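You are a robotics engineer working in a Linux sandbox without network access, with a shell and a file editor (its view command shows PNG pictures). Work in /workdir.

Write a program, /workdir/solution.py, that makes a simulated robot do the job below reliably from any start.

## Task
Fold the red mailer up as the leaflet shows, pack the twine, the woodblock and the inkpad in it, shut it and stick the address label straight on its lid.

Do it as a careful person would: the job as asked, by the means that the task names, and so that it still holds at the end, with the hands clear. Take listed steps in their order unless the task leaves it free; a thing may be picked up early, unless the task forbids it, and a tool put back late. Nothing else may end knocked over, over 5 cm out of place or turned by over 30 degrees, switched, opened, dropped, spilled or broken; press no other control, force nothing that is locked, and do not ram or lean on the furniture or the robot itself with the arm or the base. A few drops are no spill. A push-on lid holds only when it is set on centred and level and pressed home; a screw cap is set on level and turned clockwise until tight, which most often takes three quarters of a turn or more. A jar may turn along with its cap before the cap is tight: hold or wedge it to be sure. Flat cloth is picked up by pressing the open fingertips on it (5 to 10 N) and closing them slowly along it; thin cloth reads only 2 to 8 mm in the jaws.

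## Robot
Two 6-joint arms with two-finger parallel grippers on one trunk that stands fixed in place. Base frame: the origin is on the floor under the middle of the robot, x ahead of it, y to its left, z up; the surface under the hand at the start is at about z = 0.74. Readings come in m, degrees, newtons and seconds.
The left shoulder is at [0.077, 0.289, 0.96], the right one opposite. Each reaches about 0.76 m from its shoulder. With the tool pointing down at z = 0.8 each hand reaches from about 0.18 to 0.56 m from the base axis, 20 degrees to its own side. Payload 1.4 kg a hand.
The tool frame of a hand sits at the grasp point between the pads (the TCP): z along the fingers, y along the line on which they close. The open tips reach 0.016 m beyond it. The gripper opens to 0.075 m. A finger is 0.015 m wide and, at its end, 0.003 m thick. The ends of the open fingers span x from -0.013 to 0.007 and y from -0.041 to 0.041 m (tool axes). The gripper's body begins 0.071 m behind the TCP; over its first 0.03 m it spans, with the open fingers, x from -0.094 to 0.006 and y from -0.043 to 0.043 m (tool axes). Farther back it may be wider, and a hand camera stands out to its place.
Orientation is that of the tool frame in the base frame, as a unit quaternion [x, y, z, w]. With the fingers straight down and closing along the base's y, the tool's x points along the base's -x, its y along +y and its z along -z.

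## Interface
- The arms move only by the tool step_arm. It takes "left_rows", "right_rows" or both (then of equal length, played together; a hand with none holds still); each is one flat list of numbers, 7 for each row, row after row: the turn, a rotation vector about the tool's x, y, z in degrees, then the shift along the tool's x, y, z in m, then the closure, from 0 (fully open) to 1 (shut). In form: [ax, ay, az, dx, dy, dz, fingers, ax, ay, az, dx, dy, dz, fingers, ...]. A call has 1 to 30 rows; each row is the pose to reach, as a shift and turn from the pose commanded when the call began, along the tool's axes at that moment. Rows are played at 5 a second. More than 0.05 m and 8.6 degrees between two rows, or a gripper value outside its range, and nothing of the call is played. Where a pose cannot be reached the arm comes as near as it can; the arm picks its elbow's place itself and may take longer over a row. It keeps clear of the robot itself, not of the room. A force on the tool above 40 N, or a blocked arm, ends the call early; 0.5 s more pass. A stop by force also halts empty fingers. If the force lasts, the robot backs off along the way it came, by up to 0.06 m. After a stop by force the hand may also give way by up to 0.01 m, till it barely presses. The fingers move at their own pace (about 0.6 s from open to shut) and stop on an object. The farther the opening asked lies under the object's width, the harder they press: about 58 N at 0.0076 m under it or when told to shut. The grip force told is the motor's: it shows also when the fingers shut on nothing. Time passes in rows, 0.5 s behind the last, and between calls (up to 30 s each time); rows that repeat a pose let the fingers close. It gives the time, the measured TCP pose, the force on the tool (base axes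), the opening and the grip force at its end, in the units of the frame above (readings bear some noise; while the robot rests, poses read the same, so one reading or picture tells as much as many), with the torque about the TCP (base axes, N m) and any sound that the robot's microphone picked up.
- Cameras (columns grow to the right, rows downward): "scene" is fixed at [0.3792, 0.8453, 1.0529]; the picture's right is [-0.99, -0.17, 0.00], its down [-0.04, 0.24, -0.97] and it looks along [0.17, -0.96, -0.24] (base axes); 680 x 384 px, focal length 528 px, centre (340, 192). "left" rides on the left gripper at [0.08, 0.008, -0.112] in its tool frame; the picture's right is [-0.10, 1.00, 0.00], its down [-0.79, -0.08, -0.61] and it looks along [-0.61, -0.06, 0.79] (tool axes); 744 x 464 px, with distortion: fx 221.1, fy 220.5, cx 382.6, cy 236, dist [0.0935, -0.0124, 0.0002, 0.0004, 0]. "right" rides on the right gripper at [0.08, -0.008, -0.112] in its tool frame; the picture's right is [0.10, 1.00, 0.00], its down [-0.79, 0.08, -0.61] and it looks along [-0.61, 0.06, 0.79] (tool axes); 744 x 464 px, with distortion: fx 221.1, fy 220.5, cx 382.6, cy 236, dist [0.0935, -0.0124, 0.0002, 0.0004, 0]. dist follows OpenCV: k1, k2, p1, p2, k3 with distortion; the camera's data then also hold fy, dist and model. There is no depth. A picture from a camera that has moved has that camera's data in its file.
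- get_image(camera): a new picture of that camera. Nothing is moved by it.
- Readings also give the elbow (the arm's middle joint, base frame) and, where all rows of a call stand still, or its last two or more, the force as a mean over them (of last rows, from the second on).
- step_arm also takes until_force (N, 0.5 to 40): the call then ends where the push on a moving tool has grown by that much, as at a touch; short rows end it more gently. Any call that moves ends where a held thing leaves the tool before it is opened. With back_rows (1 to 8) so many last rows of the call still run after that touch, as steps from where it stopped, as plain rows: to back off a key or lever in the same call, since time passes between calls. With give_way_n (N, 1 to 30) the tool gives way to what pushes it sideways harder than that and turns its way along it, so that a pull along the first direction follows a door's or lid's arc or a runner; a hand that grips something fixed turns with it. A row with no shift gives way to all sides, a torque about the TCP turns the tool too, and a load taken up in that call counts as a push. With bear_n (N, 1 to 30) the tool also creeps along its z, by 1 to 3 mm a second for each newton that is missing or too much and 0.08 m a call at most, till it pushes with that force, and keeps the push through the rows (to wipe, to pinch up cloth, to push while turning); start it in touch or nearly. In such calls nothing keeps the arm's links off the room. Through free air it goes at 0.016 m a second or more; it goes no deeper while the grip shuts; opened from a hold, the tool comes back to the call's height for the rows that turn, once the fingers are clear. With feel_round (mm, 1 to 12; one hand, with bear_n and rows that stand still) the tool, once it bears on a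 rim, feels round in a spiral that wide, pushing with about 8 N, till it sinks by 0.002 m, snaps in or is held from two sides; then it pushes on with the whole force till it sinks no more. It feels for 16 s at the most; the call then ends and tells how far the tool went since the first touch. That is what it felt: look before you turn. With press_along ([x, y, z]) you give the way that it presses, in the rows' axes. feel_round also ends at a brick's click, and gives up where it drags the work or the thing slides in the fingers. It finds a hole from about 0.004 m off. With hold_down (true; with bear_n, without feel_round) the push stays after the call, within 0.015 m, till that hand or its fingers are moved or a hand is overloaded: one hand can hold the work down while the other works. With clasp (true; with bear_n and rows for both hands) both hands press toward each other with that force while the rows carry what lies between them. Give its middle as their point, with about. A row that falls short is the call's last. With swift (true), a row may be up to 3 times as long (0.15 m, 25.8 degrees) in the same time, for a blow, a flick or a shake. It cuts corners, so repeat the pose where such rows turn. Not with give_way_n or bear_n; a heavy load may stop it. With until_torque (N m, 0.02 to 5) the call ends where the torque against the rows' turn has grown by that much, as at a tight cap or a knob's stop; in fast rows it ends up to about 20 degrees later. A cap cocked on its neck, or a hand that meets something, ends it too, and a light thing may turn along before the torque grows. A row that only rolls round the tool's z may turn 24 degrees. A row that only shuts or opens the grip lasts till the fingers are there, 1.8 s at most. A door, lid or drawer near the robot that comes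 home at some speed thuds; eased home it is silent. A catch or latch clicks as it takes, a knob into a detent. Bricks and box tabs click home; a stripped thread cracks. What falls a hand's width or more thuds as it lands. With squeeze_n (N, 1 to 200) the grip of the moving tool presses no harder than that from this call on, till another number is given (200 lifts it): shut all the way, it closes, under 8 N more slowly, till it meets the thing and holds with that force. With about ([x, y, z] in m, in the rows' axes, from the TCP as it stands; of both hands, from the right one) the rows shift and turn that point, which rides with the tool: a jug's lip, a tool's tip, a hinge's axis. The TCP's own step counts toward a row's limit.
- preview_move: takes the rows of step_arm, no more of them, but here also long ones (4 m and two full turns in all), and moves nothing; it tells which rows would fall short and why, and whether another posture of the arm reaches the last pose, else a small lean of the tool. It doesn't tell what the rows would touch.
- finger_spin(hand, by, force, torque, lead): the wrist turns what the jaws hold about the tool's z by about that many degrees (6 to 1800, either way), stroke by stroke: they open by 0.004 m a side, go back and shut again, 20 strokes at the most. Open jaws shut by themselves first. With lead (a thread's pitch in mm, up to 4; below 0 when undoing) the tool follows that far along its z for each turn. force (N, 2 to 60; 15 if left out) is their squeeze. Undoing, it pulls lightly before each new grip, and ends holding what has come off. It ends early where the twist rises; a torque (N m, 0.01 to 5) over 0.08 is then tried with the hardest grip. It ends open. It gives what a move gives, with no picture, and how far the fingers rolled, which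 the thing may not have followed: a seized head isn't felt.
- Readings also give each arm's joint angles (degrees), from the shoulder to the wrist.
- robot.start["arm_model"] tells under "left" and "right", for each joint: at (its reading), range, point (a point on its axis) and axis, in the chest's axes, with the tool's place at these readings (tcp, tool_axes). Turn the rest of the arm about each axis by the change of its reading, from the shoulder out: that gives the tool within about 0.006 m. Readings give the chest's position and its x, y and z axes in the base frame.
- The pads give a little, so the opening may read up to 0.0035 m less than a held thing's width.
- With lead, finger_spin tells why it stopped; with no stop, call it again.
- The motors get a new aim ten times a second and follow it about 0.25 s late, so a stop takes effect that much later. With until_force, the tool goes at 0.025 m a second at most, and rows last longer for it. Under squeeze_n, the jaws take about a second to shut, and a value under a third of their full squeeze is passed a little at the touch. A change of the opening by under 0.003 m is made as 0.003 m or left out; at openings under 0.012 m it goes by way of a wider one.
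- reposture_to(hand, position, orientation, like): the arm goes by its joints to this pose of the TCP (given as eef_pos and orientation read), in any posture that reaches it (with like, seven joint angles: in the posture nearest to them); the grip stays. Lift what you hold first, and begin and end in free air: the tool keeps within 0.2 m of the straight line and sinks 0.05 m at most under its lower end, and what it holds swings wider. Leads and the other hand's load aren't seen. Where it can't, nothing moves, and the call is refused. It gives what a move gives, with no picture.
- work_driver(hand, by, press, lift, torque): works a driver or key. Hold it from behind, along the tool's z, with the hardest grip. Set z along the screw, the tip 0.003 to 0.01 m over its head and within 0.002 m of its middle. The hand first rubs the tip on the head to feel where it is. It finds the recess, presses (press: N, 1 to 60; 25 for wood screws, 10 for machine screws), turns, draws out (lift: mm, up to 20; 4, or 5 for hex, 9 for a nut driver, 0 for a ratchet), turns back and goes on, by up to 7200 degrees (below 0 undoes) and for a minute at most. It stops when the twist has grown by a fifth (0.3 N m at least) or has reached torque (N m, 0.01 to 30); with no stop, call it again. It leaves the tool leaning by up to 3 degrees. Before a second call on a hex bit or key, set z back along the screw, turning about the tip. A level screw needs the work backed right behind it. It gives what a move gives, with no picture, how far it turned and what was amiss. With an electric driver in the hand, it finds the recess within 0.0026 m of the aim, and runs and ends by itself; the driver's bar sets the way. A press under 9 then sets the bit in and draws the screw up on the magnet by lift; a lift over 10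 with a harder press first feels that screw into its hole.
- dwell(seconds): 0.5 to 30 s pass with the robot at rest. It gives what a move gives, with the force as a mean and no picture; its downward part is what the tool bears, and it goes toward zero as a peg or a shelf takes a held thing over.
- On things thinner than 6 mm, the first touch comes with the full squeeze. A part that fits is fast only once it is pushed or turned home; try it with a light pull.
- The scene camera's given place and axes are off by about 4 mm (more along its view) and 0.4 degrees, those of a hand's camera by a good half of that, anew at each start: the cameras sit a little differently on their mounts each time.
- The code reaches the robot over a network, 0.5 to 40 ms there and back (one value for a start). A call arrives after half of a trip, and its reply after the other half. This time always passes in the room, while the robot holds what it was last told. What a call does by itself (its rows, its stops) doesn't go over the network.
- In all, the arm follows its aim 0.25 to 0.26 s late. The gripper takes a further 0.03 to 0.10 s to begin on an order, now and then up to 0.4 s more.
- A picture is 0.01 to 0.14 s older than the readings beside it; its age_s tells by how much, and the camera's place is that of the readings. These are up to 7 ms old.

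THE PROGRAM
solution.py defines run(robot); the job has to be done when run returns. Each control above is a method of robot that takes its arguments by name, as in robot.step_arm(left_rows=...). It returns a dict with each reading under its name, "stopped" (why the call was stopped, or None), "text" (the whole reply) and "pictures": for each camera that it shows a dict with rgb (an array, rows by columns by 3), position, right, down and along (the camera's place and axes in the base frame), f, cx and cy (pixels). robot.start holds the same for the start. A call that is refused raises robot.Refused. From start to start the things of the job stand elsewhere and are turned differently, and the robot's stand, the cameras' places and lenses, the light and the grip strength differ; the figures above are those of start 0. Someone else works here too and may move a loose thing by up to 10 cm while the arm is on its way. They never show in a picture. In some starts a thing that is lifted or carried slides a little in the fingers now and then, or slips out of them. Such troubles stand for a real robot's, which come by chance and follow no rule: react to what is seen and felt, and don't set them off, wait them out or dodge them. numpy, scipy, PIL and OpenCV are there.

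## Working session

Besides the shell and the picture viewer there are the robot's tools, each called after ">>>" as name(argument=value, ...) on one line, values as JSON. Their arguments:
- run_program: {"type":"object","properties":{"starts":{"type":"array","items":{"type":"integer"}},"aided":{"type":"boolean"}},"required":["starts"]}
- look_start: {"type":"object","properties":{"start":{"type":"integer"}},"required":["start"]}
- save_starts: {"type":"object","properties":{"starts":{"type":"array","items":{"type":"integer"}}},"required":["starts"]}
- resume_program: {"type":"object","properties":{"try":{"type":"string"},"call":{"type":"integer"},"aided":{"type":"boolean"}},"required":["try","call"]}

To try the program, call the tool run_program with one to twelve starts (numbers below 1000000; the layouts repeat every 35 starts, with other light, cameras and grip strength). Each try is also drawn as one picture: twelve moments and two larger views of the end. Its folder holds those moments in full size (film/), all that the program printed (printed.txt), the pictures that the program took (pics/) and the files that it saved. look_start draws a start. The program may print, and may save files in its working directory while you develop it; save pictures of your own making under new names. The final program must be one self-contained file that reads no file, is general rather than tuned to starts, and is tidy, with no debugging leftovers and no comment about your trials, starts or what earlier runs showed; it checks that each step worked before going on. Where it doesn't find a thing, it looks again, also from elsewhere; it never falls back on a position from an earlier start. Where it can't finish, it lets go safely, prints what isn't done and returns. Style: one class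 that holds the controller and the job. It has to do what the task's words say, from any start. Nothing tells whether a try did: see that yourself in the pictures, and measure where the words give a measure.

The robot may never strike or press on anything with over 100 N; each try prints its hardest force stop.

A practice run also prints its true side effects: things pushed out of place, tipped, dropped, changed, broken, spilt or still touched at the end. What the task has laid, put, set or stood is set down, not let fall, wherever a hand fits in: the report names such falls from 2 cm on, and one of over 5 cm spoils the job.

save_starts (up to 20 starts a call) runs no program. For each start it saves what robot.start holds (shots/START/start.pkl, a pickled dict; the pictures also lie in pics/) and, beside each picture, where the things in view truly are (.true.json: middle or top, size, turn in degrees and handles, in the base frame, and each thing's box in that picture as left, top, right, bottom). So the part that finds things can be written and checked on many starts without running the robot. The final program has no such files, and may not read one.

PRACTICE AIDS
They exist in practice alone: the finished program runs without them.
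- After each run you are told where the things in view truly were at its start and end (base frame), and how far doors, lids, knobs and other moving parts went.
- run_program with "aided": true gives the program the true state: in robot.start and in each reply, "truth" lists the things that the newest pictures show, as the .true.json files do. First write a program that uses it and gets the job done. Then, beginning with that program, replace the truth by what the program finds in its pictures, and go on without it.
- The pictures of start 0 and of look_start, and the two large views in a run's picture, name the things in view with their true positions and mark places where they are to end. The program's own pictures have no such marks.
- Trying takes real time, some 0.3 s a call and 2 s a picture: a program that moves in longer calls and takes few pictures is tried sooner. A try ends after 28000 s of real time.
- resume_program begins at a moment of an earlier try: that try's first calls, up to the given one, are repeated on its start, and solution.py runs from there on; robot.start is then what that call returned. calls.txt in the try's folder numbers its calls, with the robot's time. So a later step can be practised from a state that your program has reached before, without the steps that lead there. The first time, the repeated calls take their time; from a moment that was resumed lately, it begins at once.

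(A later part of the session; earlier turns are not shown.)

```bash
cd /workdir && wc -l src/* && cat build.py && ls runs/117_start663 runs/117_start663/film && cat src/25_goods.py
```

```text
   185 src/00_head.py
   144 src/01_model.py
    31 src/02_state.py
   194 src/03_things.py
    50 src/04_table.py
    56 src/05_plan.py
   423 src/10_core.py
   128 src/20_survey.py
   208 src/25_goods.py
   147 src/27_site.py
   389 src/30_fold.py
   324 src/50_shut.py
    40 src/70_work.py
    92 src/80_dev.py
     3 src/90_main.py
  2414 total
#!/usr/bin/env python3
"""build.py exp/x.py [checkpoint.pkl ...]  -> dev solution.py ;  build.py final -> final solution.py"""
import sys,glob,pickle,base64,os,zlib
final=sys.argv[1]=='final'
fs=[f for f in sorted(glob.glob('/workdir/src/*.py')) if not os.path.basename(f).startswith('8' if final else '9')]
s=''.join(open(f).read() for f in fs)
if final: s=''.join(l for l in s.splitlines(True) if not l.rstrip().endswith('# dev'))
else:
    cks=[pickle.load(open(f,'rb')) for f in sys.argv[2:]]
    s+='\nSAVED=%r\n'%base64.b64encode(zlib.compress(pickle.dumps(cks)))+open(sys.argv[1]).read()
    for f,(t,_) in zip(sys.argv[2:],cks):
        L=[l.split() for l in open(os.path.dirname(f)+'/calls.txt')]
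        print('resume',os.path.dirname(f),[l[0] for l in L if len(l)>3 and l[3]=='dwell' and abs(float(l[1])-t)<.16])
compile(s,'s','exec'); open('/workdir/solution.py','w').write(s)
runs/117_start663:
calls.txt
film
film.png
pics
printed.txt
solution.py

runs/117_start663/film:
00_0s.png
01_43s.png
02_92s.png
03_175s.png
04_262s.png
05_299s.png
06_350s.png
07_486s.png
08_603s.png
09_750s.png
10_885s.png
11_1048s.png

    # ------------------------------------------------------------------ handling the goods

    def hold(self, place, turn, lean):
        """The fingertip pose that holds one of the goods at a place."""
        return placed(place, self.level(place) + 0.01) @ pose(R=hand_axes(turn, lean)) @ pose([0.002, 0, 0.005])

    def best_hold(self, name, place, lean, turns, spare):
        """The room that the best way to hold a thing at a place leaves, and its turn."""
        hand, gap, tips = self.porter[name], GOODS[name][0] + spare, [self.hold(place, turn, lean) for turn in turns]
        room = np.minimum(self.ease(hand, tips, gap, (name, "table", *self.flat_panels())),
                          self.ease(hand, [raised(tip, 0.04) for tip in tips], gap, (name, "table")))
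        return room.max(), turns[room.argmax()]

    def best_transfer(self, name, goal, headings):
        """The room that the best way to take a thing to a place leaves, with its turn, lean and last heading."""
        ways = []
        for lean in (20, 14, 26, 6, 34, -5, 45, 52):
            first, turn = self.best_hold(name, self.things[name], lean, GOODS[name][1], self.spare(name))
            last, heading = self.best_hold(name, goal, lean, headings, 0.007)
            ways.append((min(first, 0.012) + min(last, 0.012) - 0.005 * (lean > 40), first, turn, lean, heading))
        return max(ways, key=lambda way: way[0])[1:]

    def spare(self, name):
        """How much wider than a thing the fingers open to pick it up."""
        return 0.012 if self.in_mailer(self.things[name]) else 0.026

    def last_look(self, name):
        """Correct a thing's place by a picture from just above it. Returns whether it still lies there.

        If it was missed there before and then found there again, it is only the hand's shadow that hides it."""
        if self.in_mailer(self.things[name]):
            return True
        view = self.view(self.porter[name])
        likeness, place = self.spot(view, name, self.things[name], 0.035)
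        old, new = (placed(spot)[:3, 3] - view["pose"][:3, 3] for spot in (self.things[name], place))
        change = wrap(place[2] - self.things[name][2], GOODS[name][1][1]) * (name != "twine")
        if likeness < 0.5 or abs(change) > 25 or norm(np.cross(unit(old), new)) > 0.014:
            before, self.missed[name] = self.missed.get(name, np.inf), self.things[name][:2].copy()
            return norm(self.missed[name] - before) < 0.01
        self.things[name] = np.array([*place[:2], self.things[name][2] + change])
        return True

    def drag(self, name, toward):
        """Close the fingers anyhow on a thing that cannot be gripped squarely, and slide it toward a spot."""
        hand, place = self.porter[name], self.things[name].copy()
        gap = min(GOODS[name][0] + 1.5 * self.spare(name), OPEN)
        way = np.array([*(toward[:2] - place[:2]), 0])
        way *= min(1, 0.08 / norm(way))
        out = unit(place[:2] - arm_base(hand)[:2])
        grips = np.array(list(product((0, 0.006, 0.012), place[2] + np.arange(0, 360, 15),
                                      (-28, -15, 5, 20, 35, 44, 51, 56))))
        tips = [pose([*place[:2] - short * out + 0.00017 * lean * cos_sin(heading), self.level(place) + 0.0065],
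                     hand_axes(heading, lean)) for short, heading, lean in grips]
        ease = np.array([self.ease(hand, [pose(shift) @ tip for tip in tips], gap, (name, "table", *self.flat_panels()))
                         for shift in (0 * UP, 0.025 * UP, way / 2, way / 2 + 0.05 * UP, way, way + 0.05 * UP)])
        halfway, all_the_way = ease[:4].min(0).clip(None, 0.015), ease.min(0) > 0.008
        best = np.argmax(halfway + 0.004 * all_the_way - 0.5 * grips[:, 0] - 0.00003 * np.abs(grips[:, 2] - 15))
        tip, way = tips[best], way if all_the_way[best] or norm(way) < 0.04 else way / 2
        self.note('drag', name, grips[best] * [1000, 1, 1], 1000 * ease[:, best])  # dev
        self.go(hand, raised(tip, 0.025), gap)
        self.last_look(name)
        tip = pose([*(self.things[name] - place)[:2], 0]) @ tip
        self.move(hand, raised(tip, 0.025), raised(tip, 0.004), speed=0.1)
        self.settle(hand, tip)
        self.fingers(hand, 0.02)
        self.say('drag grip', hands=[hand])  # dev
        self.note('   tip', 1000 * (self.tip(hand)[:3, 3] - [*self.things[name][:2], TABLE]), 100 * tip[:3, 2], 100 * tip[:3, 1])  # dev
        self.move(hand, pose(way) @ raised(self.aim(hand), 0.003), speed=0.08)
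        self.retreat(hand, (None, gap), None, raised(self.aim(hand), 0.05))
        self.things[name][:2] += way[:2]

    def pick_up(self, name, turn, lean):
        """Grip a thing, after a last look from just above it, and lift it. Returns whether it is in the hand."""
        hand, width = self.porter[name], GOODS[name][0]
        self.go(hand, raised(self.hold(self.things[name], turn, lean), 0.05), width + self.spare(name))
        if not self.last_look(name):
            return False
        tip = self.hold(self.things[name], turn, lean)
        if not self.move(hand, raised(tip, 0.025), raised(tip, 0.004), speed=0.1):
            return False
        self.settle(hand, tip)
        self.fingers(hand, width - 0.011)
        self.say('gripped', hands=[hand])  # dev
        self.move(hand, raised(tip, 0.035), speed=0.1, carrying=True)
        self.say('lifted', hands=[hand])  # dev
        return self.holds(name)

    def holds(self, name):
        hand = self.porter[name]
        return abs(self.now[f"{hand}_finger_gap"] - GOODS[name][0]) < 0.008 and self.now[f"{hand}_grip_force"] > 8

    def put_down(self, name, tip):
        """Lower a thing to a pose and let go of it. Returns whether it was held all the way."""
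        hand = self.porter[name]
        for height in (0.024, 0.008):
            if self.move(hand, self.ahead(hand, raised(tip, height)), speed=0.08, carrying=True) and height > 0.02:
                self.settle(hand, raised(tip, height))
        self.move(hand, self.ahead(hand, raised(tip, -0.002)), speed=0.04)
        held = self.holds(name)
        self.say('down', hands=[hand])  # dev
        self.retreat(hand, (None, GOODS[name][0] + 0.007), None, raised(self.aim(hand), 0.06))
        return held

    def transfer(self, name, turn, lean, goal):
        """Take a thing to a new place. goal: gives the fingertips' pose there from the present estimate."""
        height = 0.07 if self.seated and not self.in_mailer(self.things[name]) else 0.035
        hand, held = self.porter[name], self.pick_up(name, turn, lean)
        if held:
            way = self.route(hand, raised(goal(), height), GOODS[name][0], but=[name], load=(-0.012, 0.028))
            held = self.move(hand, *way, speed=0.2, carrying=True) or self.holds(name)
        if held:
            if self.seated:
                self.recheck(mm=2)
            self.move(hand, raised(goal(), height), carrying=True)
            held = self.put_down(name, goal())
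        else:
            self.say('lost', hands=[hand])  # dev
            self.let_go(hand, GOODS[name][0] + 0.012, 0.02)
        self.things[name][:2] = self.tip(hand)[:2, 3]
        return held

    def elbow_room(self, name):
        """For each cell of the map, the room that a thing would have there beside the other goods and fixed things."""
        cells = np.concatenate([MAP + 0.01 * UP, 0 * MAP[..., :1]], -1)
        others = [norm(MAP[..., :2] - self.things[other][:2], axis=-1) for other in GOODS if other != name]
        return np.min([*others, self.map["low"] - 0.005, map_oblong(TRUNK[0], *TRUNK[1][:2]) - 0.015,
                       block_gap(cells, *feeder_block(self.things["label"])) - 0.015], axis=0) - 0.035

    def handy_spot(self, name, room, hands):
        """The best spot for a thing within the reach of some hands, and the room there."""
        reach = np.max([norm((MAP - arm_base(hand))[..., :2], axis=-1) for hand in hands], axis=0)
        margins = [self.map["edge"] - 0.03, 0.66 - reach, MAP[..., 0] - 0.225, 0.73 - np.abs(MAP[..., 1]),
                   *(SIDE[hand] * MAP[..., 1] + 0.16 for hand in hands)]
        room = np.where(np.min(margins, axis=0) > 0, np.minimum(room, self.elbow_room(name)), -1)
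        merit = (room.clip(None, 0.052) - 0.03 * norm(MAP[..., :2] - self.things[name][:2], axis=-1)
                 - 0.15 * (np.abs(reach - 0.38) - 0.1).clip(0))
        best = np.unravel_index(merit.argmax(), merit.shape)
        return MAP[best], room[best]

    def nearer_spot(self, name):
        """Where a short drag takes a thing into easier reach, clear of other things and of the table's edge."""
        start = self.things[name][:2]
        ends = start + 0.08 * cos_sin(np.arange(0, 360, 10)).T
        mailer = map_oblong(self.box(), 0.11, 0.08) if self.seated else blank_gap(self.box(), MAP).clip(0) + 0.025
        free = np.min([self.elbow_room(name), self.map["edge"], mailer], axis=0)
        merit = sum(map_value(free, start + share * (ends - start)).clip(None, 0.04) for share in (0.5, 1))
        return ends[np.argmax(merit - 0.6 * norm(ends - [0.4, 0.22 * SIDE[self.porter[name]]], axis=1))]

    def set_aside(self, name, room, *others):
        """Move a thing to a spot that is handy, also for other hands.

        room: for each cell of the map, how far it is from where the thing must not be."""
        hand = self.porter[name]
        self.park(OTHER[hand])
        for _ in range(9):
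            self.locate(name)
            goal = (*self.handy_spot(name, room, (hand, *others))[0][:2], 0)
            ease, turn, lean, heading = self.best_transfer(name, goal, range(-90, 91, 30))
            self.note('aside', name, np.array(goal) * 1000, 'room %.3f ease %.3f' % (map_value(room, goal), ease), turn, lean, heading)  # dev
            if ease < 0.004:
                self.drag(name, self.nearer_spot(name))
            elif self.transfer(name, turn, lean, lambda: self.hold(goal, heading, lean)):
                self.things[name][2] = heading - turn
                return
        raise Trouble(f"the {name} could not be moved")

    def bring_near(self, name):
        """Put a thing where the left hand can take it. If it lies behind the open lid, slide the box aside for that."""
        beside, (x, y, _) = (apply(inv(self.box()), points) for points in (MAP, placed(self.things[name])[:3, 3]))
        if abs(x) < 0.15 and 0.06 < y < 0.2:
            grip = {RIGHT: [((85, 0, 22), 90, 30, 0)], LEFT: []}
            self.sites["aside"] = self.choose_site(place_of(self.box() @ pose([x + 0.2, 0, 0])), grip, BASE, CORNERS)
            self.porter[name] = LEFT
            self.grip_side(RIGHT)
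            self.leave_box("aside")
            self.set_aside(name, -beside[..., 0] - 0.13, LEFT)
            self.grip_side(RIGHT)
            self.leave_box("lid")
        else:
            self.set_aside(name, np.maximum(np.abs(beside[..., 0]) - 0.13, -beside[..., 1] - 0.1), LEFT)
            self.porter[name] = LEFT

    def pack(self, name):
        """Set a thing down in its slot, and see that it lies clear of the flaps that come down with the lid."""
        def slot():
            return place_of(self.box() @ pose(np.divide([*GOODS[name][2], 0], 1000)))

        if self.porter[name] == RIGHT:
            self.bring_near(name)
        self.park(RIGHT)
        set_down = False
        for attempt in range(8):
            self.locate(name)
            self.recheck()
            ease, turn, lean, _ = self.best_transfer(name, slot(), [90])
            self.note('pack', name, 'ease %.3f' % ease, turn, lean)  # dev
            clear_of_flaps = self.in_mailer(self.things[name], np.array([0.072, 0.055]) - GOODS[name][0] / 2)
            if clear_of_flaps and (set_down or ease < 0 or attempt > 4):
                return
            set_down = False
            if ease > (0 if self.in_mailer(self.things[name]) else 0.004):
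                set_down = self.transfer(name, turn, lean, lambda: self.hold(slot(), 90, lean))
            elif self.in_mailer(self.things[name]):
                self.drag(name, slot())
            else:
                self.bring_near(name)
        raise Trouble(f"the {name} could not be packed")
```

>>> run_program(starts=[701,707,711,712,714,715,716,717,718,719,720,721])

```text
start 701: the program ran to its end; ended at 538 s after 348 calls; force stops 1, the hardest at 40 N; side effects: none; picture: runs/118_start701/film.png
truly, at the start (base frame, m): red mailer middle [0.52, -0.024, 0.741], turned 70.0 degrees; twine middle [0.355, 0.202, 0.749], turned -174.0 degrees; red mailer inside top [0.516, -0.023, 0.743], turned 70.0 degrees; woodblock middle [0.506, 0.26, 0.749], turned 132.0 degrees; inkpad middle [0.313, 0.294, 0.749], turned 155.0 degrees; address label middle [0.379, -0.312, 0.815], turned -119.0 degrees; red mailer right lid wing middle [0.394, 0.127, 0.741], turned to 0.0 degrees (shut 90.0, open 0.0); red mailer tuck flap middle [0.286, 0.061, 0.741], turned to -0.0 degrees (shut 90.0, open 0.0); red mailer right back ear middle [0.479, 0.108, 0.741], turned to 0.0 degrees (shut 90.0, open 0.0); red mailer lid middle [0.361, 0.034, 0.741], turned to -0.0 degrees (shut 90.0, open 0.0); red mailer left lid wing middle [0.327, -0.058, 0.741], turned to 0.0 degrees (shut 90.0, open 0.0); red mailer back wall middle [0.44, 0.005, 0.741], turned to -0.0 degrees (shut 90.0, open 0.0); red mailer left back ear middle [0.404, -0.098, 0.741], turned to 0.0 degrees (shut 90.0, open 0.0); red mailer right wall top middle [0.571, 0.117, 0.741], turned to 0.0 degrees (shut 90.0, open 0.0); red mailer right outer wall middle [0.56, 0.087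, 0.741], turned to -0.0 degrees (shut 90.0, open 0.0); red mailer right inner wall middle [0.582, 0.147, 0.741], turned to 0.0 degrees (shut 90.0, open 0.0)
truly, at the end (base frame, m): red mailer middle [0.409, 0.127, 0.741], turned -80.0 degrees; twine middle [0.54, 0.337, 0.749], turned -55.0 degrees; red mailer inside top [0.413, 0.128, 0.743], turned -80.0 degrees; woodblock middle [0.568, 0.254, 0.749], turned 118.0 degrees; inkpad middle [0.305, 0.333, 0.749], turned -180.0 degrees; address label middle [0.379, -0.312, 0.815], turned -119.0 degrees; label feeder middle [0.417, -0.332, 0.777], turned -119.0 degrees; red mailer left inner wall middle [0.377, 0.306, 0.742], turned to -0.0 degrees (shut 90.0, open 0.0); red mailer left front ear middle [0.325, 0.222, 0.769], turned to -22.4 degrees (shut 90.0, open 0.0); red mailer left wall top middle [0.382, 0.274, 0.742], turned to 0.0 degrees (shut 90.0, open 0.0); red mailer left lid wing middle [0.466, 0.237, 0.854], turned to -1.0 degrees (shut 90.0, open 0.0); red mailer left outer wall middle [0.388, 0.243, 0.742], turned to 0.4 degrees (shut 90.0, open 0.0); red mailer left back ear middle [0.454, 0.246, 0.768], turned to -9.6 degrees (shut 90.0, open 0.0); folded red t-shirt middle [0.445, -0.595, 0.771], turned -89.0 degrees; folded red t-shirt middle [0.455, -0.59, 0.75], turned -91.0 degrees; red mailer front wall middle [0.353, 0.117, 0.77], turned to 90.4 degrees (shut 90.0, open 0.0)
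truly, parts that move: red mailer right lid wing turns from 90 (shut) to 0 (open) degrees: 0 at the start, -0.8 to 0.3 on the way, -0.8 at the end; red mailer tuck flap turns from 90 (shut) to 0 (open) degrees: -0 at the start, -19.5 to 32.1 on the way, -2.7 at the end; red mailer right back ear turns from 90 (shut) to 0 (open) degrees: 0 at the start, -28.4 to 158.2 on the way, 85.3 at the end; red mailer lid turns from 90 (shut) to 0 (open) degrees: -0 at the start, -29.9 to 9.9 on the way, 1 at the end; red mailer left lid wing turns from 90 (shut) to 0 (open) degrees: 0 at the start, -1.8 to 0.2 on the way, -1 at the end; red mailer back wall turns from 90 (shut) to 0 (open) degrees: -0 at the start, -0.1 to 148.6 on the way, 79.7 at the end; red mailer left back ear turns from 90 (shut) to 0 (open) degrees: 0 at the start, -28.4 to 0.2 on the way, -9.6 at the end; red mailer right wall top turns from 90 (shut) to 0 (open) degrees: 0 at the start, -0.1 to 68.5 on the way, 37.7 at the end
Stopped, as the tabs of the right wall would not click home. Not done: fold the right side, fold the left side, pack the twine, pack the woodblock, pack the inkpad, fold the wings, shut the lid, stick the label on.

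start 707: the program ran to its end; ended at 744 s after 464 calls; force stops 0; side effects: none; picture: runs/118_start707/film.png
truly, at the start (base frame, m): red mailer middle [0.518, -0.2, 0.741], turned 38.0 degrees; twine middle [0.707, 0.089, 0.749], turned -27.0 degrees; red mailer inside top [0.516, -0.197, 0.743], turned 38.0 degrees; woodblock middle [0.548, 0.237, 0.749], turned 62.0 degrees; inkpad middle [0.65, 0.207, 0.749], turned 66.0 degrees; address label middle [0.68, -0.42, 0.815], turned -129.0 degrees; red mailer left back ear middle [0.38, -0.201, 0.741], turned to 0.0 degrees (shut 90.0, open 0.0); red mailer left lid wing middle [0.336, -0.126, 0.741], turned to 0.0 degrees (shut 90.0, open 0.0); red mailer left wall top middle [0.4, -0.292, 0.741], turned to 0.0 degrees (shut 90.0, open 0.0); red mailer left inner wall middle [0.375, -0.312, 0.741], turned to 0.0 degrees (shut 90.0, open 0.0); red mailer left outer wall middle [0.426, -0.272, 0.741], turned to -0.0 degrees (shut 90.0, open 0.0); red mailer back wall middle [0.466, -0.132, 0.741], turned to -0.0 degrees (shut 90.0, open 0.0); red mailer lid middle [0.414, -0.066, 0.741], turned to -0.0 degrees (shut 90.0, open 0.0); red mailer left front ear middle [0.484, -0.334, 0.741], turned to -0.0 degrees (shut 90.0, open 0.0); red mailer tuck flap middle [0.364, -0.003, 0.741], turned to -0.0 degrees (shut 90.0, open 0.0); red mailer front wall middle [0.571, -0.267, 0.741], turned to 0.0 degrees (shut 90.0, open 0.0)
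truly, at the end (base frame, m): address label middle [0.455, -0.017, 0.799], turned -90.0 degrees; red mailer left wall top middle [0.452, 0.092, 0.8], turned to 84.4 degrees (shut 90.0, open 0.0); red mailer left outer wall middle [0.452, 0.096, 0.771], turned to 89.5 degrees (shut 90.0, open 0.0); red mailer left inner wall middle [0.452, 0.088, 0.772], turned to 94.9 degrees (shut 90.0, open 0.0); red mailer right wall top middle [0.456, -0.078, 0.8], turned to 82.0 degrees (shut 90.0, open 0.0); red mailer left lid wing middle [0.453, 0.079, 0.776], turned to 103.3 degrees (shut 90.0, open 0.0); red mailer right outer wall middle [0.457, -0.081, 0.771], turned to 89.6 degrees (shut 90.0, open 0.0); red mailer right inner wall middle [0.456, -0.074, 0.772], turned to 97.3 degrees (shut 90.0, open 0.0); red mailer right lid wing middle [0.457, -0.065, 0.776], turned to 102.0 degrees (shut 90.0, open 0.0); red mailer front wall middle [0.397, 0.006, 0.77], turned to 89.4 degrees (shut 90.0, open 0.0); red mailer tuck flap middle [0.4, 0.006, 0.769], turned to 88.0 degrees (shut 90.0, open 0.0); red mailer lid middle [0.455, 0.007, 0.797], turned to 91.5 degrees (shut 90.0, open 0.0); red mailer back wall middle [0.51, 0.009, 0.771], turned to 90.9 degrees (shut 90.0, open 0.0)
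truly, parts that move: red mailer left back ear turns from 90 (shut) to 0 (open) degrees: 0 at the start, -43 to 172 on the way, 89.5 at the end; red mailer left lid wing turns from 90 (shut) to 0 (open) degrees: 0 at the start, 0 to 172 on the way, 103.3 at the end; red mailer left wall top turns from 90 (shut) to 0 (open) degrees: 0 at the start, 0 to 99.1 on the way, 84.4 at the end; red mailer left inner wall turns from 90 (shut) to 0 (open) degrees: 0 at the start, 0 to 111.3 on the way, 94.9 at the end; red mailer left outer wall turns from 90 (shut) to 0 (open) degrees: -0 at the start, -0.6 to 90.5 on the way, 89.5 at the end; red mailer back wall turns from 90 (shut) to 0 (open) degrees: -0 at the start, -0.1 to 152.3 on the way, 90.9 at the end; red mailer lid turns from 90 (shut) to 0 (open) degrees: -0 at the start, -34.7 to 91.5 on the way, 91.5 at the end; red mailer left front ear turns from 90 (shut) to 0 (open) degrees: -0 at the start, -42.7 to 162.5 on the way, 89.5 at the end

start 711: the program ran to its end; ended at 777 s after 480 calls; force stops 0; side effects: none; picture: runs/118_start711/film.png
truly, at the start (base frame, m): red mailer middle [0.478, -0.038, 0.741], turned -52.0 degrees; twine middle [0.271, 0.212, 0.749], turned -70.0 degrees; red mailer inside top [0.481, -0.035, 0.743], turned -52.0 degrees; woodblock middle [0.447, 0.233, 0.749], turned -10.0 degrees; inkpad middle [0.253, 0.021, 0.749], turned 88.0 degrees; address label middle [0.5, -0.398, 0.815], turned -128.0 degrees; red mailer left inner wall middle [0.365, 0.105, 0.741], turned to 0.0 degrees (shut 90.0, open 0.0); red mailer left wall top middle [0.385, 0.08, 0.741], turned to 0.0 degrees (shut 90.0, open 0.0); red mailer left front ear middle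 [0.344, -0.003, 0.741], turned to -0.0 degrees (shut 90.0, open 0.0); red mailer front wall middle [0.411, -0.09, 0.741], turned to 0.0 degrees (shut 90.0, open 0.0); red mailer left outer wall middle [0.405, 0.055, 0.741], turned to -0.0 degrees (shut 90.0, open 0.0); red mailer left back ear middle [0.476, 0.101, 0.741], turned to 0.0 degrees (shut 90.0, open 0.0); red mailer right front ear middle [0.48, -0.176, 0.741], turned to -0.0 degrees (shut 90.0, open 0.0); red mailer left lid wing middle [0.551, 0.145, 0.741], turned to 0.0 degrees (shut 90.0, open 0.0); red mailer back wall middle [0.545, 0.016, 0.741], turned to -0.0 degrees (shut 90.0, open 0.0); red mailer right outer wall middle [0.55, -0.13, 0.741], turned to -0.0 degrees (shut 90.0, open 0.0)
truly, at the end (base frame, m): red mailer middle [0.444, -0.008, 0.741], turned -54.0 degrees; address label middle [0.448, -0.025, 0.799], turned -54.0 degrees; label feeder middle [0.534, -0.425, 0.777], turned -128.0 degrees; red mailer left wall top middle [0.394, 0.061, 0.8], turned to 85.3 degrees (shut 90.0, open 0.0); red mailer left outer wall middle [0.392, 0.063, 0.771], turned to 89.5 degrees (shut 90.0, open 0.0); red mailer left inner wall middle [0.396, 0.057, 0.772], turned to 94.0 degrees (shut 90.0, open 0.0); red mailer left lid wing middle [0.402, 0.05, 0.776], turned to 103.2 degrees (shut 90.0, open 0.0); red mailer right wall top middle [0.495, -0.077, 0.799], turned to 91.5 degrees (shut 90.0, open 0.0); red mailer front wall middle [0.398, -0.042, 0.77], turned to 89.4 degrees (shut 90.0, open 0.0); red mailer tuck flap middle [0.401, -0.04, 0.769], turned to 88.0 degrees (shut 90.0, open 0.0); red mailer right outer wall middle [0.497, -0.079, 0.771], turned to 89.5 degrees (shut 90.0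, open 0.0); red mailer right inner wall middle [0.492, -0.074, 0.771], turned to 87.8 degrees (shut 90.0, open 0.0); red mailer right lid wing middle [0.488, -0.066, 0.776], turned to 102.1 degrees (shut 90.0, open 0.0); red mailer lid middle [0.445, -0.008, 0.797], turned to 91.5 degrees (shut 90.0, open 0.0); red mailer back wall middle [0.489, 0.025, 0.771], turned to 90.9 degrees (shut 90.0, open 0.0); folded red t-shirt middle [0.395, -0.695, 0.771], turned -89.0 degrees
truly, parts that move: red mailer left inner wall turns from 90 (shut) to 0 (open) degrees: 0 at the start, 0 to 109.6 on the way, 94 at the end; red mailer left wall top turns from 90 (shut) to 0 (open) degrees: 0 at the start, 0 to 99.1 on the way, 85.3 at the end; red mailer left front ear turns from 90 (shut) to 0 (open) degrees: -0 at the start, -46.6 to 163.5 on the way, 89.5 at the end; red mailer front wall turns from 90 (shut) to 0 (open) degrees: 0 at the start, 0 to 153.3 on the way, 89.4 at the end; red mailer left outer wall turns from 90 (shut) to 0 (open) degrees: -0 at the start, -0 to 90.5 on the way, 89.5 at the end; red mailer left back ear turns from 90 (shut) to 0 (open) degrees: 0 at the start, -15.1 to 172 on the way, 89.5 at the end; red mailer right front ear turns from 90 (shut) to 0 (open) degrees: -0 at the start, -46.6 to 160.6 on the way, 89.5 at the end; red mailer left lid wing turns from 90 (shut) to 0 (open) degrees: 0 at the start, 0 to 172 on the way, 103.2 at the end

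start 712: the program ran to its end; ended at 854 s after 526 calls; force stops 0; side effects: none; picture: runs/118_start712/film.png
truly, at the start (base frame, m): red mailer middle [0.381, -0.043, 0.741], turned 157.0 degrees; twine middle [0.504, 0.132, 0.749], turned -179.0 degrees; red mailer inside top [0.38, -0.047, 0.743], turned 157.0 degrees; woodblock middle [0.327, 0.229, 0.749], turned 2.0 degrees; inkpad middle [0.477, 0.212, 0.749], turned -24.0 degrees; address label middle [0.514, -0.404, 0.815], turned -116.0 degrees; red mailer back wall middle [0.348, -0.122, 0.741], turned to -0.0 degrees (shut 90.0, open 0.0); red mailer right back ear middle [0.247, -0.077, 0.741], turned to 0.0 degrees (shut 90.0, open 0.0); red mailer lid middle [0.314, -0.199, 0.741], turned to -0.0 degrees (shut 90.0, open 0.0); red mailer right lid wing middle [0.224, -0.161, 0.741], turned to 0.0 degrees (shut 90.0, open 0.0); red mailer right outer wall middle [0.273, 0.003, 0.741], turned to -0.0 degrees (shut 90.0, open 0.0); red mailer left back ear middle [0.449, -0.164, 0.741], turned to 0.0 degrees (shut 90.0, open 0.0); red mailer right wall top middle [0.244, 0.016, 0.741], turned to -0.0 degrees (shut 90.0, open 0.0); red mailer left lid wing middle [0.404, -0.238, 0.741], turned to 0.0 degrees (shut 90.0, open 0.0); red mailer tuck flap middle [0.283, -0.272, 0.741], turned to -0.0 degrees (shut 90.0, open 0.0); red mailer left outer wall middle [0.489, -0.09, 0.741], turned to -0.0 degrees (shut 90.0, open 0.0)
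truly, at the end (base frame, m): red mailer middle [0.433, -0.018, 0.741], turned -54.0 degrees; address label middle [0.439, -0.032, 0.799], turned -54.0 degrees; red mailer left wall top middle [0.382, 0.051, 0.8], turned to 85.7 degrees (shut 90.0, open 0.0); red mailer right front ear middle [0.457, -0.105, 0.769], turned to 89.5 degrees (shut 90.0, open 0.0); label feeder middle [0.553, -0.423, 0.777], turned -116.0 degrees; red mailer right wall top middle [0.483, -0.086, 0.799], turned to 92.8 degrees (shut 90.0, open 0.0); red mailer left outer wall middle [0.38, 0.054, 0.771], turned to 89.5 degrees (shut 90.0, open 0.0); red mailer left inner wall middle [0.385, 0.048, 0.772], turned to 93.6 degrees (shut 90.0, open 0.0); red mailer front wall middle [0.387, -0.051, 0.77], turned to 89.4 degrees (shut 90.0, open 0.0); red mailer tuck flap middle [0.389, -0.049, 0.769], turned to 88.0 degrees (shut 90.0, open 0.0); red mailer left lid wing middle [0.391, 0.041, 0.776], turned to 103.2 degrees (shut 90.0, open 0.0); red mailer right outer wall middle [0.485, -0.089, 0.771], turned to 89.5 degrees (shut 90.0, open 0.0); red mailer right inner wall middle [0.481, -0.083, 0.771], turned to 86.5 degrees (shut 90.0, open 0.0); red mailer right lid wing middle [0.476, -0.076, 0.776], turned to 102.0 degrees (shut 90.0, open 0.0); red mailer lid middle [0.433, -0.017, 0.797], turned to 91.5 degrees (shut 90.0, open 0.0); red mailer back wall middle [0.478, 0.015, 0.771], turned to 90.9 degrees (shut 90.0, open 0.0)
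truly, parts that move: red mailer back wall turns from 90 (shut) to 0 (open) degrees: -0 at the start, -0.1 to 153.6 on the way, 90.9 at the end; red mailer right back ear turns from 90 (shut) to 0 (open) degrees: 0 at the start, -47.5 to 165.9 on the way, 89.5 at the end; red mailer lid turns from 90 (shut) to 0 (open) degrees: -0 at the start, -39.2 to 91.5 on the way, 91.5 at the end; red mailer right lid wing turns from 90 (shut) to 0 (open) degrees: 0 at the start, -1.4 to 172 on the way, 102 at the end; red mailer right outer wall turns from 90 (shut) to 0 (open) degrees: -0 at the start, -0 to 90.4 on the way, 89.5 at the end; red mailer left back ear turns from 90 (shut) to 0 (open) degrees: 0 at the start, -47.5 to 172 on the way, 89.5 at the end; red mailer right wall top turns from 90 (shut) to 0 (open) degrees: -0 at the start, -0 to 99.2 on the way, 92.8 at the end; red mailer left lid wing turns from 90 (shut) to 0 (open) degrees: 0 at the start, 0 to 172 on the way, 103.2 at the end

start 714: the program ran to its end; ended at 811 s after 492 calls; force stops 0; side effects: none; picture: runs/118_start714/film.png
truly, at the start (base frame, m): red mailer middle [0.479, -0.161, 0.741], turned -60.0 degrees; twine middle [0.353, 0.135, 0.749], turned -9.0 degrees; red mailer inside top [0.482, -0.159, 0.743], turned -60.0 degrees; woodblock middle [0.581, 0.107, 0.749], turned 179.0 degrees; inkpad middle [0.514, 0.105, 0.749], turned 143.0 degrees; address label middle [0.411, -0.543, 0.815], turned -88.0 degrees; red mailer front wall middle [0.405, -0.203, 0.741], turned to 0.0 degrees (shut 90.0, open 0.0); red mailer right front ear middle [0.46, -0.298, 0.741], turned to -0.0 degrees (shut 90.0, open 0.0); red mailer left front ear middle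 [0.351, -0.107, 0.741], turned to -0.0 degrees (shut 90.0, open 0.0); red mailer right outer wall middle [0.537, -0.263, 0.741], turned to -0.0 degrees (shut 90.0, open 0.0); red mailer left outer wall middle [0.421, -0.059, 0.741], turned to -0.0 degrees (shut 90.0, open 0.0); red mailer right wall top middle [0.553, -0.291, 0.741], turned to 0.0 degrees (shut 90.0, open 0.0); red mailer left wall top middle [0.405, -0.031, 0.741], turned to 0.0 degrees (shut 90.0, open 0.0); red mailer right inner wall middle [0.569, -0.319, 0.741], turned to 0.0 degrees (shut 90.0, open 0.0); red mailer back wall middle [0.553, -0.119, 0.741], turned to -0.0 degrees (shut 90.0, open 0.0); red mailer left inner wall middle [0.389, -0.003, 0.741], turned to 0.0 degrees (shut 90.0, open 0.0)
truly, at the end (base frame, m): red mailer middle [0.437, -0.003, 0.741], turned -55.0 degrees; address label middle [0.442, -0.016, 0.799], turned -55.0 degrees; red mailer left wall top middle [0.388, 0.067, 0.8], turned to 89.1 degrees (shut 90.0, open 0.0); red mailer left outer wall middle [0.387, 0.07, 0.771], turned to 89.5 degrees (shut 90.0, open 0.0); red mailer left inner wall middle [0.391, 0.064, 0.771], turned to 90.2 degrees (shut 90.0, open 0.0); red mailer left lid wing middle [0.396, 0.057, 0.776], turned to 103.2 degrees (shut 90.0, open 0.0); label feeder middle [0.454, -0.541, 0.777], turned -88.0 degrees; red mailer right wall top middle [0.485, -0.073, 0.8], turned to 87.6 degrees (shut 90.0, open 0.0); red mailer front wall middle [0.39, -0.035, 0.77], turned to 89.4 degrees (shut 90.0, open 0.0); red mailer tuck flap middle [0.393, -0.033, 0.769], turned to 88.0 degrees (shut 90.0, open 0.0); red mailer right outer wall middle [0.487, -0.075, 0.771], turned to 89.5 degrees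 (shut 90.0, open 0.0); red mailer right inner wall middle [0.483, -0.07, 0.771], turned to 91.6 degrees (shut 90.0, open 0.0); red mailer right lid wing middle [0.479, -0.062, 0.776], turned to 102.0 degrees (shut 90.0, open 0.0); red mailer lid middle [0.437, -0.002, 0.797], turned to 91.5 degrees (shut 90.0, open 0.0); red mailer back wall middle [0.483, 0.029, 0.771], turned to 90.9 degrees (shut 90.0, open 0.0)
truly, parts that move: red mailer front wall turns from 90 (shut) to 0 (open) degrees: 0 at the start, 0 to 152.8 on the way, 89.4 at the end; red mailer right front ear turns from 90 (shut) to 0 (open) degrees: -0 at the start, -44 to 160.8 on the way, 89.5 at the end; red mailer left front ear turns from 90 (shut) to 0 (open) degrees: -0 at the start, -44 to 164.4 on the way, 89.5 at the end; red mailer right outer wall turns from 90 (shut) to 0 (open) degrees: -0 at the start, -0 to 90.4 on the way, 89.5 at the end; red mailer left outer wall turns from 90 (shut) to 0 (open) degrees: -0 at the start, -0 to 90.5 on the way, 89.5 at the end; red mailer right wall top turns from 90 (shut) to 0 (open) degrees: 0 at the start, 0 to 99.2 on the way, 87.6 at the end; red mailer left wall top turns from 90 (shut) to 0 (open) degrees: 0 at the start, 0 to 99 on the way, 89.1 at the end; red mailer right inner wall turns from 90 (shut) to 0 (open) degrees: 0 at the start, 0 to 108.3 on the way, 91.6 at the end

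start 715: the program ran to its end; ended at 852 s after 510 calls; force stops 1, the hardest at 40 N; side effects: none; picture: runs/118_start715/film.png
truly, at the start (base frame, m): red mailer middle [0.325, -0.111, 0.741], turned -71.0 degrees; twine middle [0.538, 0.232, 0.749], turned 7.0 degrees; red mailer inside top [0.329, -0.11, 0.743], turned -71.0 degrees; woodblock middle [0.221, 0.208, 0.749], turned -35.0 degrees; inkpad middle [0.409, 0.165, 0.749], turned -168.0 degrees; address label middle [0.356, -0.436, 0.815], turned -98.0 degrees; red mailer right outer wall middle [0.364, -0.222, 0.741], turned to -0.0 degrees (shut 90.0, open 0.0); red mailer right wall top middle [0.375, -0.252, 0.741], turned to 0.0 degrees (shut 90.0, open 0.0); red mailer right front ear middle [0.282, -0.242, 0.741], turned to -0.0 degrees (shut 90.0, open 0.0); red mailer right inner wall middle [0.385, -0.282, 0.741], turned to 0.0 degrees (shut 90.0, open 0.0); red mailer right back ear middle [0.441, -0.187, 0.741], turned to 0.0 degrees (shut 90.0, open 0.0); red mailer front wall middle [0.245, -0.139, 0.741], turned to 0.0 degrees (shut 90.0, open 0.0); red mailer back wall middle [0.406, -0.083, 0.741], turned to -0.0 degrees (shut 90.0, open 0.0); red mailer right lid wing middle [0.518, -0.147, 0.741], turned to 0.0 degrees (shut 90.0, open 0.0); label feeder middle [0.398, -0.442, 0.777], turned -98.0 degrees; red mailer lid middle [0.485, -0.055, 0.741], turned to -0.0 degrees (shut 90.0, open 0.0)
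truly, at the end (base frame, m): red mailer middle [0.434, -0.003, 0.741], turned -55.0 degrees; address label middle [0.442, -0.015, 0.799], turned -56.0 degrees; label feeder middle [0.399, -0.442, 0.777], turned -98.0 degrees; red mailer left wall top middle [0.385, 0.067, 0.8], turned to 87.0 degrees (shut 90.0, open 0.0); red mailer left outer wall middle [0.383, 0.07, 0.771], turned to 89.5 degrees (shut 90.0, open 0.0); red mailer left inner wall middle [0.387, 0.064, 0.771], turned to 92.2 degrees (shut 90.0, open 0.0); red mailer left lid wing middle [0.393, 0.057, 0.776], turned to 103.2 degrees (shut 90.0, open 0.0); red mailer right wall top middle [0.482, -0.073, 0.799], turned to 93.5 degrees (shut 90.0, open 0.0); red mailer front wall middle [0.387, -0.035, 0.77], turned to 89.3 degrees (shut 90.0, open 0.0); red mailer right outer wall middle [0.484, -0.076, 0.771], turned to 89.5 degrees (shut 90.0, open 0.0); red mailer tuck flap middle [0.389, -0.033, 0.769], turned to 88.0 degrees (shut 90.0, open 0.0); red mailer right inner wall middle [0.48, -0.07, 0.771], turned to 85.8 degrees (shut 90.0, open 0.0); red mailer right lid wing middle [0.475, -0.062, 0.776], turned to 102.1 degrees (shut 90.0, open 0.0); red mailer lid middle [0.434, -0.002, 0.797], turned to 91.5 degrees (shut 90.0, open 0.0); red mailer back wall middle [0.48, 0.029, 0.771], turned to 90.9 degrees (shut 90.0, open 0.0); folded red t-shirt middle [0.345, -0.645, 0.771], turned -89.0 degrees
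truly, parts that move: red mailer right outer wall turns from 90 (shut) to 0 (open) degrees: -0 at the start, -0 to 90.5 on the way, 89.5 at the end; red mailer right wall top turns from 90 (shut) to 0 (open) degrees: 0 at the start, 0 to 99.4 on the way, 93.5 at the end; red mailer right front ear turns from 90 (shut) to 0 (open) degrees: -0 at the start, -42.3 to 165.2 on the way, 89.5 at the end; red mailer right inner wall turns from 90 (shut) to 0 (open) degrees: 0 at the start, 0 to 108 on the way, 85.8 at the end; red mailer right back ear turns from 90 (shut) to 0 (open) degrees: 0 at the start, -55.1 to 163.4 on the way, 89.5 at the end; red mailer front wall turns from 90 (shut) to 0 (open) degrees: 0 at the start, 0 to 152.4 on the way, 89.3 at the end; red mailer back wall turns from 90 (shut) to 0 (open) degrees: -0 at the start, -0.1 to 155.6 on the way, 90.9 at the end; red mailer right lid wing turns from 90 (shut) to 0 (open) degrees: 0 at the start, 0 to 172 on the way, 102.1 at the end

start 716: the program ran to its end; ended at 844 s after 531 calls; force stops 0; side effects: none; picture: runs/118_start716/film.png
truly, at the start (base frame, m): red mailer middle [0.421, -0.114, 0.741], turned -118.0 degrees; twine middle [0.291, 0.215, 0.749], turned 23.0 degrees; red mailer inside top [0.425, -0.116, 0.743], turned -118.0 degrees; woodblock middle [0.367, 0.164, 0.749], turned -63.0 degrees; inkpad middle [0.473, 0.183, 0.749], turned -129.0 degrees; address label middle [0.555, -0.447, 0.815], turned -78.0 degrees; red mailer right outer wall middle [0.366, -0.218, 0.741], turned to -0.0 degrees (shut 90.0, open 0.0); red mailer right front ear middle [0.295, -0.172, 0.741], turned to -0.0 degrees (shut 90.0, open 0.0); red mailer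 right wall top middle [0.351, -0.247, 0.741], turned to 0.0 degrees (shut 90.0, open 0.0); red mailer right inner wall middle [0.336, -0.275, 0.741], turned to 0.0 degrees (shut 90.0, open 0.0); red mailer front wall middle [0.346, -0.075, 0.741], turned to 0.0 degrees (shut 90.0, open 0.0); red mailer right back ear middle [0.444, -0.251, 0.741], turned to 0.0 degrees (shut 90.0, open 0.0); red mailer back wall middle [0.497, -0.155, 0.741], turned to -0.0 degrees (shut 90.0, open 0.0); red mailer right lid wing middle [0.526, -0.281, 0.741], turned to 0.0 degrees (shut 90.0, open 0.0); red mailer left front ear middle [0.398, 0.022, 0.741], turned to -0.0 degrees (shut 90.0, open 0.0); red mailer left outer wall middle [0.476, -0.011, 0.741], turned to -0.0 degrees (shut 90.0, open 0.0)
truly, at the end (base frame, m): red mailer middle [0.439, -0.016, 0.741], turned -54.0 degrees; address label middle [0.45, -0.031, 0.799], turned -54.0 degrees; red mailer left wall top middle [0.389, 0.053, 0.8], turned to 87.8 degrees (shut 90.0, open 0.0); red mailer right front ear middle [0.464, -0.103, 0.769], turned to 89.5 degrees (shut 90.0, open 0.0); red mailer right wall top middle [0.489, -0.084, 0.799], turned to 91.4 degrees (shut 90.0, open 0.0); red mailer left outer wall middle [0.387, 0.056, 0.771], turned to 89.5 degrees (shut 90.0, open 0.0); red mailer left inner wall middle [0.391, 0.05, 0.771], turned to 91.5 degrees (shut 90.0, open 0.0); red mailer front wall middle [0.393, -0.049, 0.77], turned to 89.4 degrees (shut 90.0, open 0.0); red mailer tuck flap middle [0.396, -0.047, 0.769], turned to 88.0 degrees (shut 90.0, open 0.0); red mailer left lid wing middle [0.397, 0.043, 0.776], turned to 103.2 degrees (shut 90.0, open 0.0); red mailer right outer wall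 middle [0.491, -0.087, 0.771], turned to 89.5 degrees (shut 90.0, open 0.0); red mailer right inner wall middle [0.487, -0.081, 0.771], turned to 87.8 degrees (shut 90.0, open 0.0); red mailer right lid wing middle [0.482, -0.074, 0.776], turned to 101.9 degrees (shut 90.0, open 0.0); label feeder middle [0.597, -0.438, 0.777], turned -78.0 degrees; red mailer lid middle [0.44, -0.015, 0.797], turned to 91.5 degrees (shut 90.0, open 0.0); red mailer back wall middle [0.484, 0.018, 0.771], turned to 90.9 degrees (shut 90.0, open 0.0)
truly, parts that move: red mailer right outer wall turns from 90 (shut) to 0 (open) degrees: -0 at the start, -0 to 90.5 on the way, 89.5 at the end; red mailer right front ear turns from 90 (shut) to 0 (open) degrees: -0 at the start, -40 to 167.4 on the way, 89.5 at the end; red mailer right wall top turns from 90 (shut) to 0 (open) degrees: 0 at the start, -0.1 to 99.4 on the way, 91.4 at the end; red mailer right inner wall turns from 90 (shut) to 0 (open) degrees: 0 at the start, 0 to 105.1 on the way, 87.8 at the end; red mailer front wall turns from 90 (shut) to 0 (open) degrees: 0 at the start, 0 to 151.9 on the way, 89.4 at the end; red mailer right back ear turns from 90 (shut) to 0 (open) degrees: 0 at the start, -63.7 to 168.2 on the way, 89.5 at the end; red mailer back wall turns from 90 (shut) to 0 (open) degrees: -0 at the start, -0.1 to 158.3 on the way, 90.9 at the end; red mailer right lid wing turns from 90 (shut) to 0 (open) degrees: 0 at the start, -0.7 to 172 on the way, 101.9 at the end

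start 717: the program ran to its end; ended at 849 s after 512 calls; force stops 0; side effects: none; picture: runs/118_start717/film.png
truly, at the start (base frame, m): red mailer middle [0.494, -0.114, 0.741], turned 107.0 degrees; twine middle [0.336, 0.066, 0.749], turned -17.0 degrees; red mailer inside top [0.49, -0.116, 0.743], turned 107.0 degrees; woodblock middle [0.423, 0.191, 0.749], turned 118.0 degrees; inkpad middle [0.584, 0.113, 0.749], turned -151.0 degrees; address label middle [0.429, -0.405, 0.815], turned -119.0 degrees; red mailer lid middle [0.332, -0.164, 0.741], turned to -0.0 degrees (shut 90.0, open 0.0); red mailer left lid wing middle [0.36, -0.258, 0.741], turned to 0.0 degrees (shut 90.0, open 0.0); red mailer back wall middle [0.412, -0.139, 0.741], turned to -0.0 degrees (shut 90.0, open 0.0); red mailer tuck flap middle [0.256, -0.187, 0.741], turned to -0.0 degrees (shut 90.0, open 0.0); red mailer left back ear middle [0.446, -0.244, 0.741], turned to 0.0 degrees (shut 90.0, open 0.0); red mailer right lid wing middle [0.303, -0.07, 0.741], turned to 0.0 degrees (shut 90.0, open 0.0); red mailer right inner wall middle [0.441, 0.059, 0.741], turned to 0.0 degrees (shut 90.0, open 0.0); red mailer right back ear middle [0.382, -0.034, 0.741], turned to 0.0 degrees (shut 90.0, open 0.0); red mailer right wall top middle [0.451, 0.029, 0.741], turned to 0.0 degrees (shut 90.0, open 0.0); red mailer left outer wall middle [0.529, -0.227, 0.741], turned to -0.0 degrees (shut 90.0, open 0.0)
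truly, at the end (base frame, m): red mailer middle [0.432, -0.015, 0.741], turned -55.0 degrees; address label middle [0.439, -0.027, 0.799], turned -55.0 degrees; label feeder middle [0.467, -0.426, 0.777], turned -118.0 degrees; red mailer left wall top middle [0.382, 0.055, 0.8], turned to 88.5 degrees (shut 90.0, open 0.0); red mailer left outer wall middle [0.381, 0.057, 0.771], turned to 89.5 degrees (shut 90.0, open 0.0); red mailer right wall top middle [0.481, -0.085, 0.8], turned to 89.0 degrees (shut 90.0, open 0.0); red mailer left inner wall middle [0.385, 0.051, 0.771], turned to 90.8 degrees (shut 90.0, open 0.0); red mailer left lid wing middle [0.391, 0.044, 0.776], turned to 103.2 degrees (shut 90.0, open 0.0); red mailer front wall middle [0.385, -0.048, 0.77], turned to 89.4 degrees (shut 90.0, open 0.0); red mailer tuck flap middle [0.388, -0.046, 0.769], turned to 88.0 degrees (shut 90.0, open 0.0); red mailer right outer wall middle [0.483, -0.088, 0.771], turned to 89.5 degrees (shut 90.0, open 0.0); red mailer right inner wall middle [0.478, -0.082, 0.771], turned to 90.3 degrees (shut 90.0, open 0.0); red mailer right lid wing middle [0.474, -0.074, 0.776], turned to 102.2 degrees (shut 90.0, open 0.0); red mailer lid middle [0.432, -0.015, 0.797], turned to 91.5 degrees (shut 90.0, open 0.0); red mailer back wall middle [0.477, 0.017, 0.771], turned to 90.9 degrees (shut 90.0, open 0.0); folded red t-shirt middle [0.495, -0.645, 0.771], turned -89.0 degrees
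truly, parts that move: red mailer lid turns from 90 (shut) to 0 (open) degrees: -0 at the start, -35.5 to 91.5 on the way, 91.5 at the end; red mailer left lid wing turns from 90 (shut) to 0 (open) degrees: 0 at the start, 0 to 172 on the way, 103.2 at the end; red mailer back wall turns from 90 (shut) to 0 (open) degrees: -0 at the start, -0.2 to 151.9 on the way, 90.9 at the end; red mailer tuck flap turns from 90 (shut) to 0 (open) degrees: -0 at the start, -18.9 to 115.9 on the way, 88 at the end; red mailer left back ear turns from 90 (shut) to 0 (open) degrees: 0 at the start, -41.2 to 172 on the way, 89.5 at the end; red mailer right lid wing turns from 90 (shut) to 0 (open) degrees: 0 at the start, -1.5 to 172 on the way, 102.2 at the end; red mailer right inner wall turns from 90 (shut) to 0 (open) degrees: 0 at the start, 0 to 110.8 on the way, 90.3 at the end; red mailer right back ear turns from 90 (shut) to 0 (open) degrees: 0 at the start, -41.2 to 158.8 on the way, 89.5 at the end

start 718: the program ran to its end; ended at 800 s after 485 calls; force stops 0; side effects: none; picture: runs/118_start718/film.png
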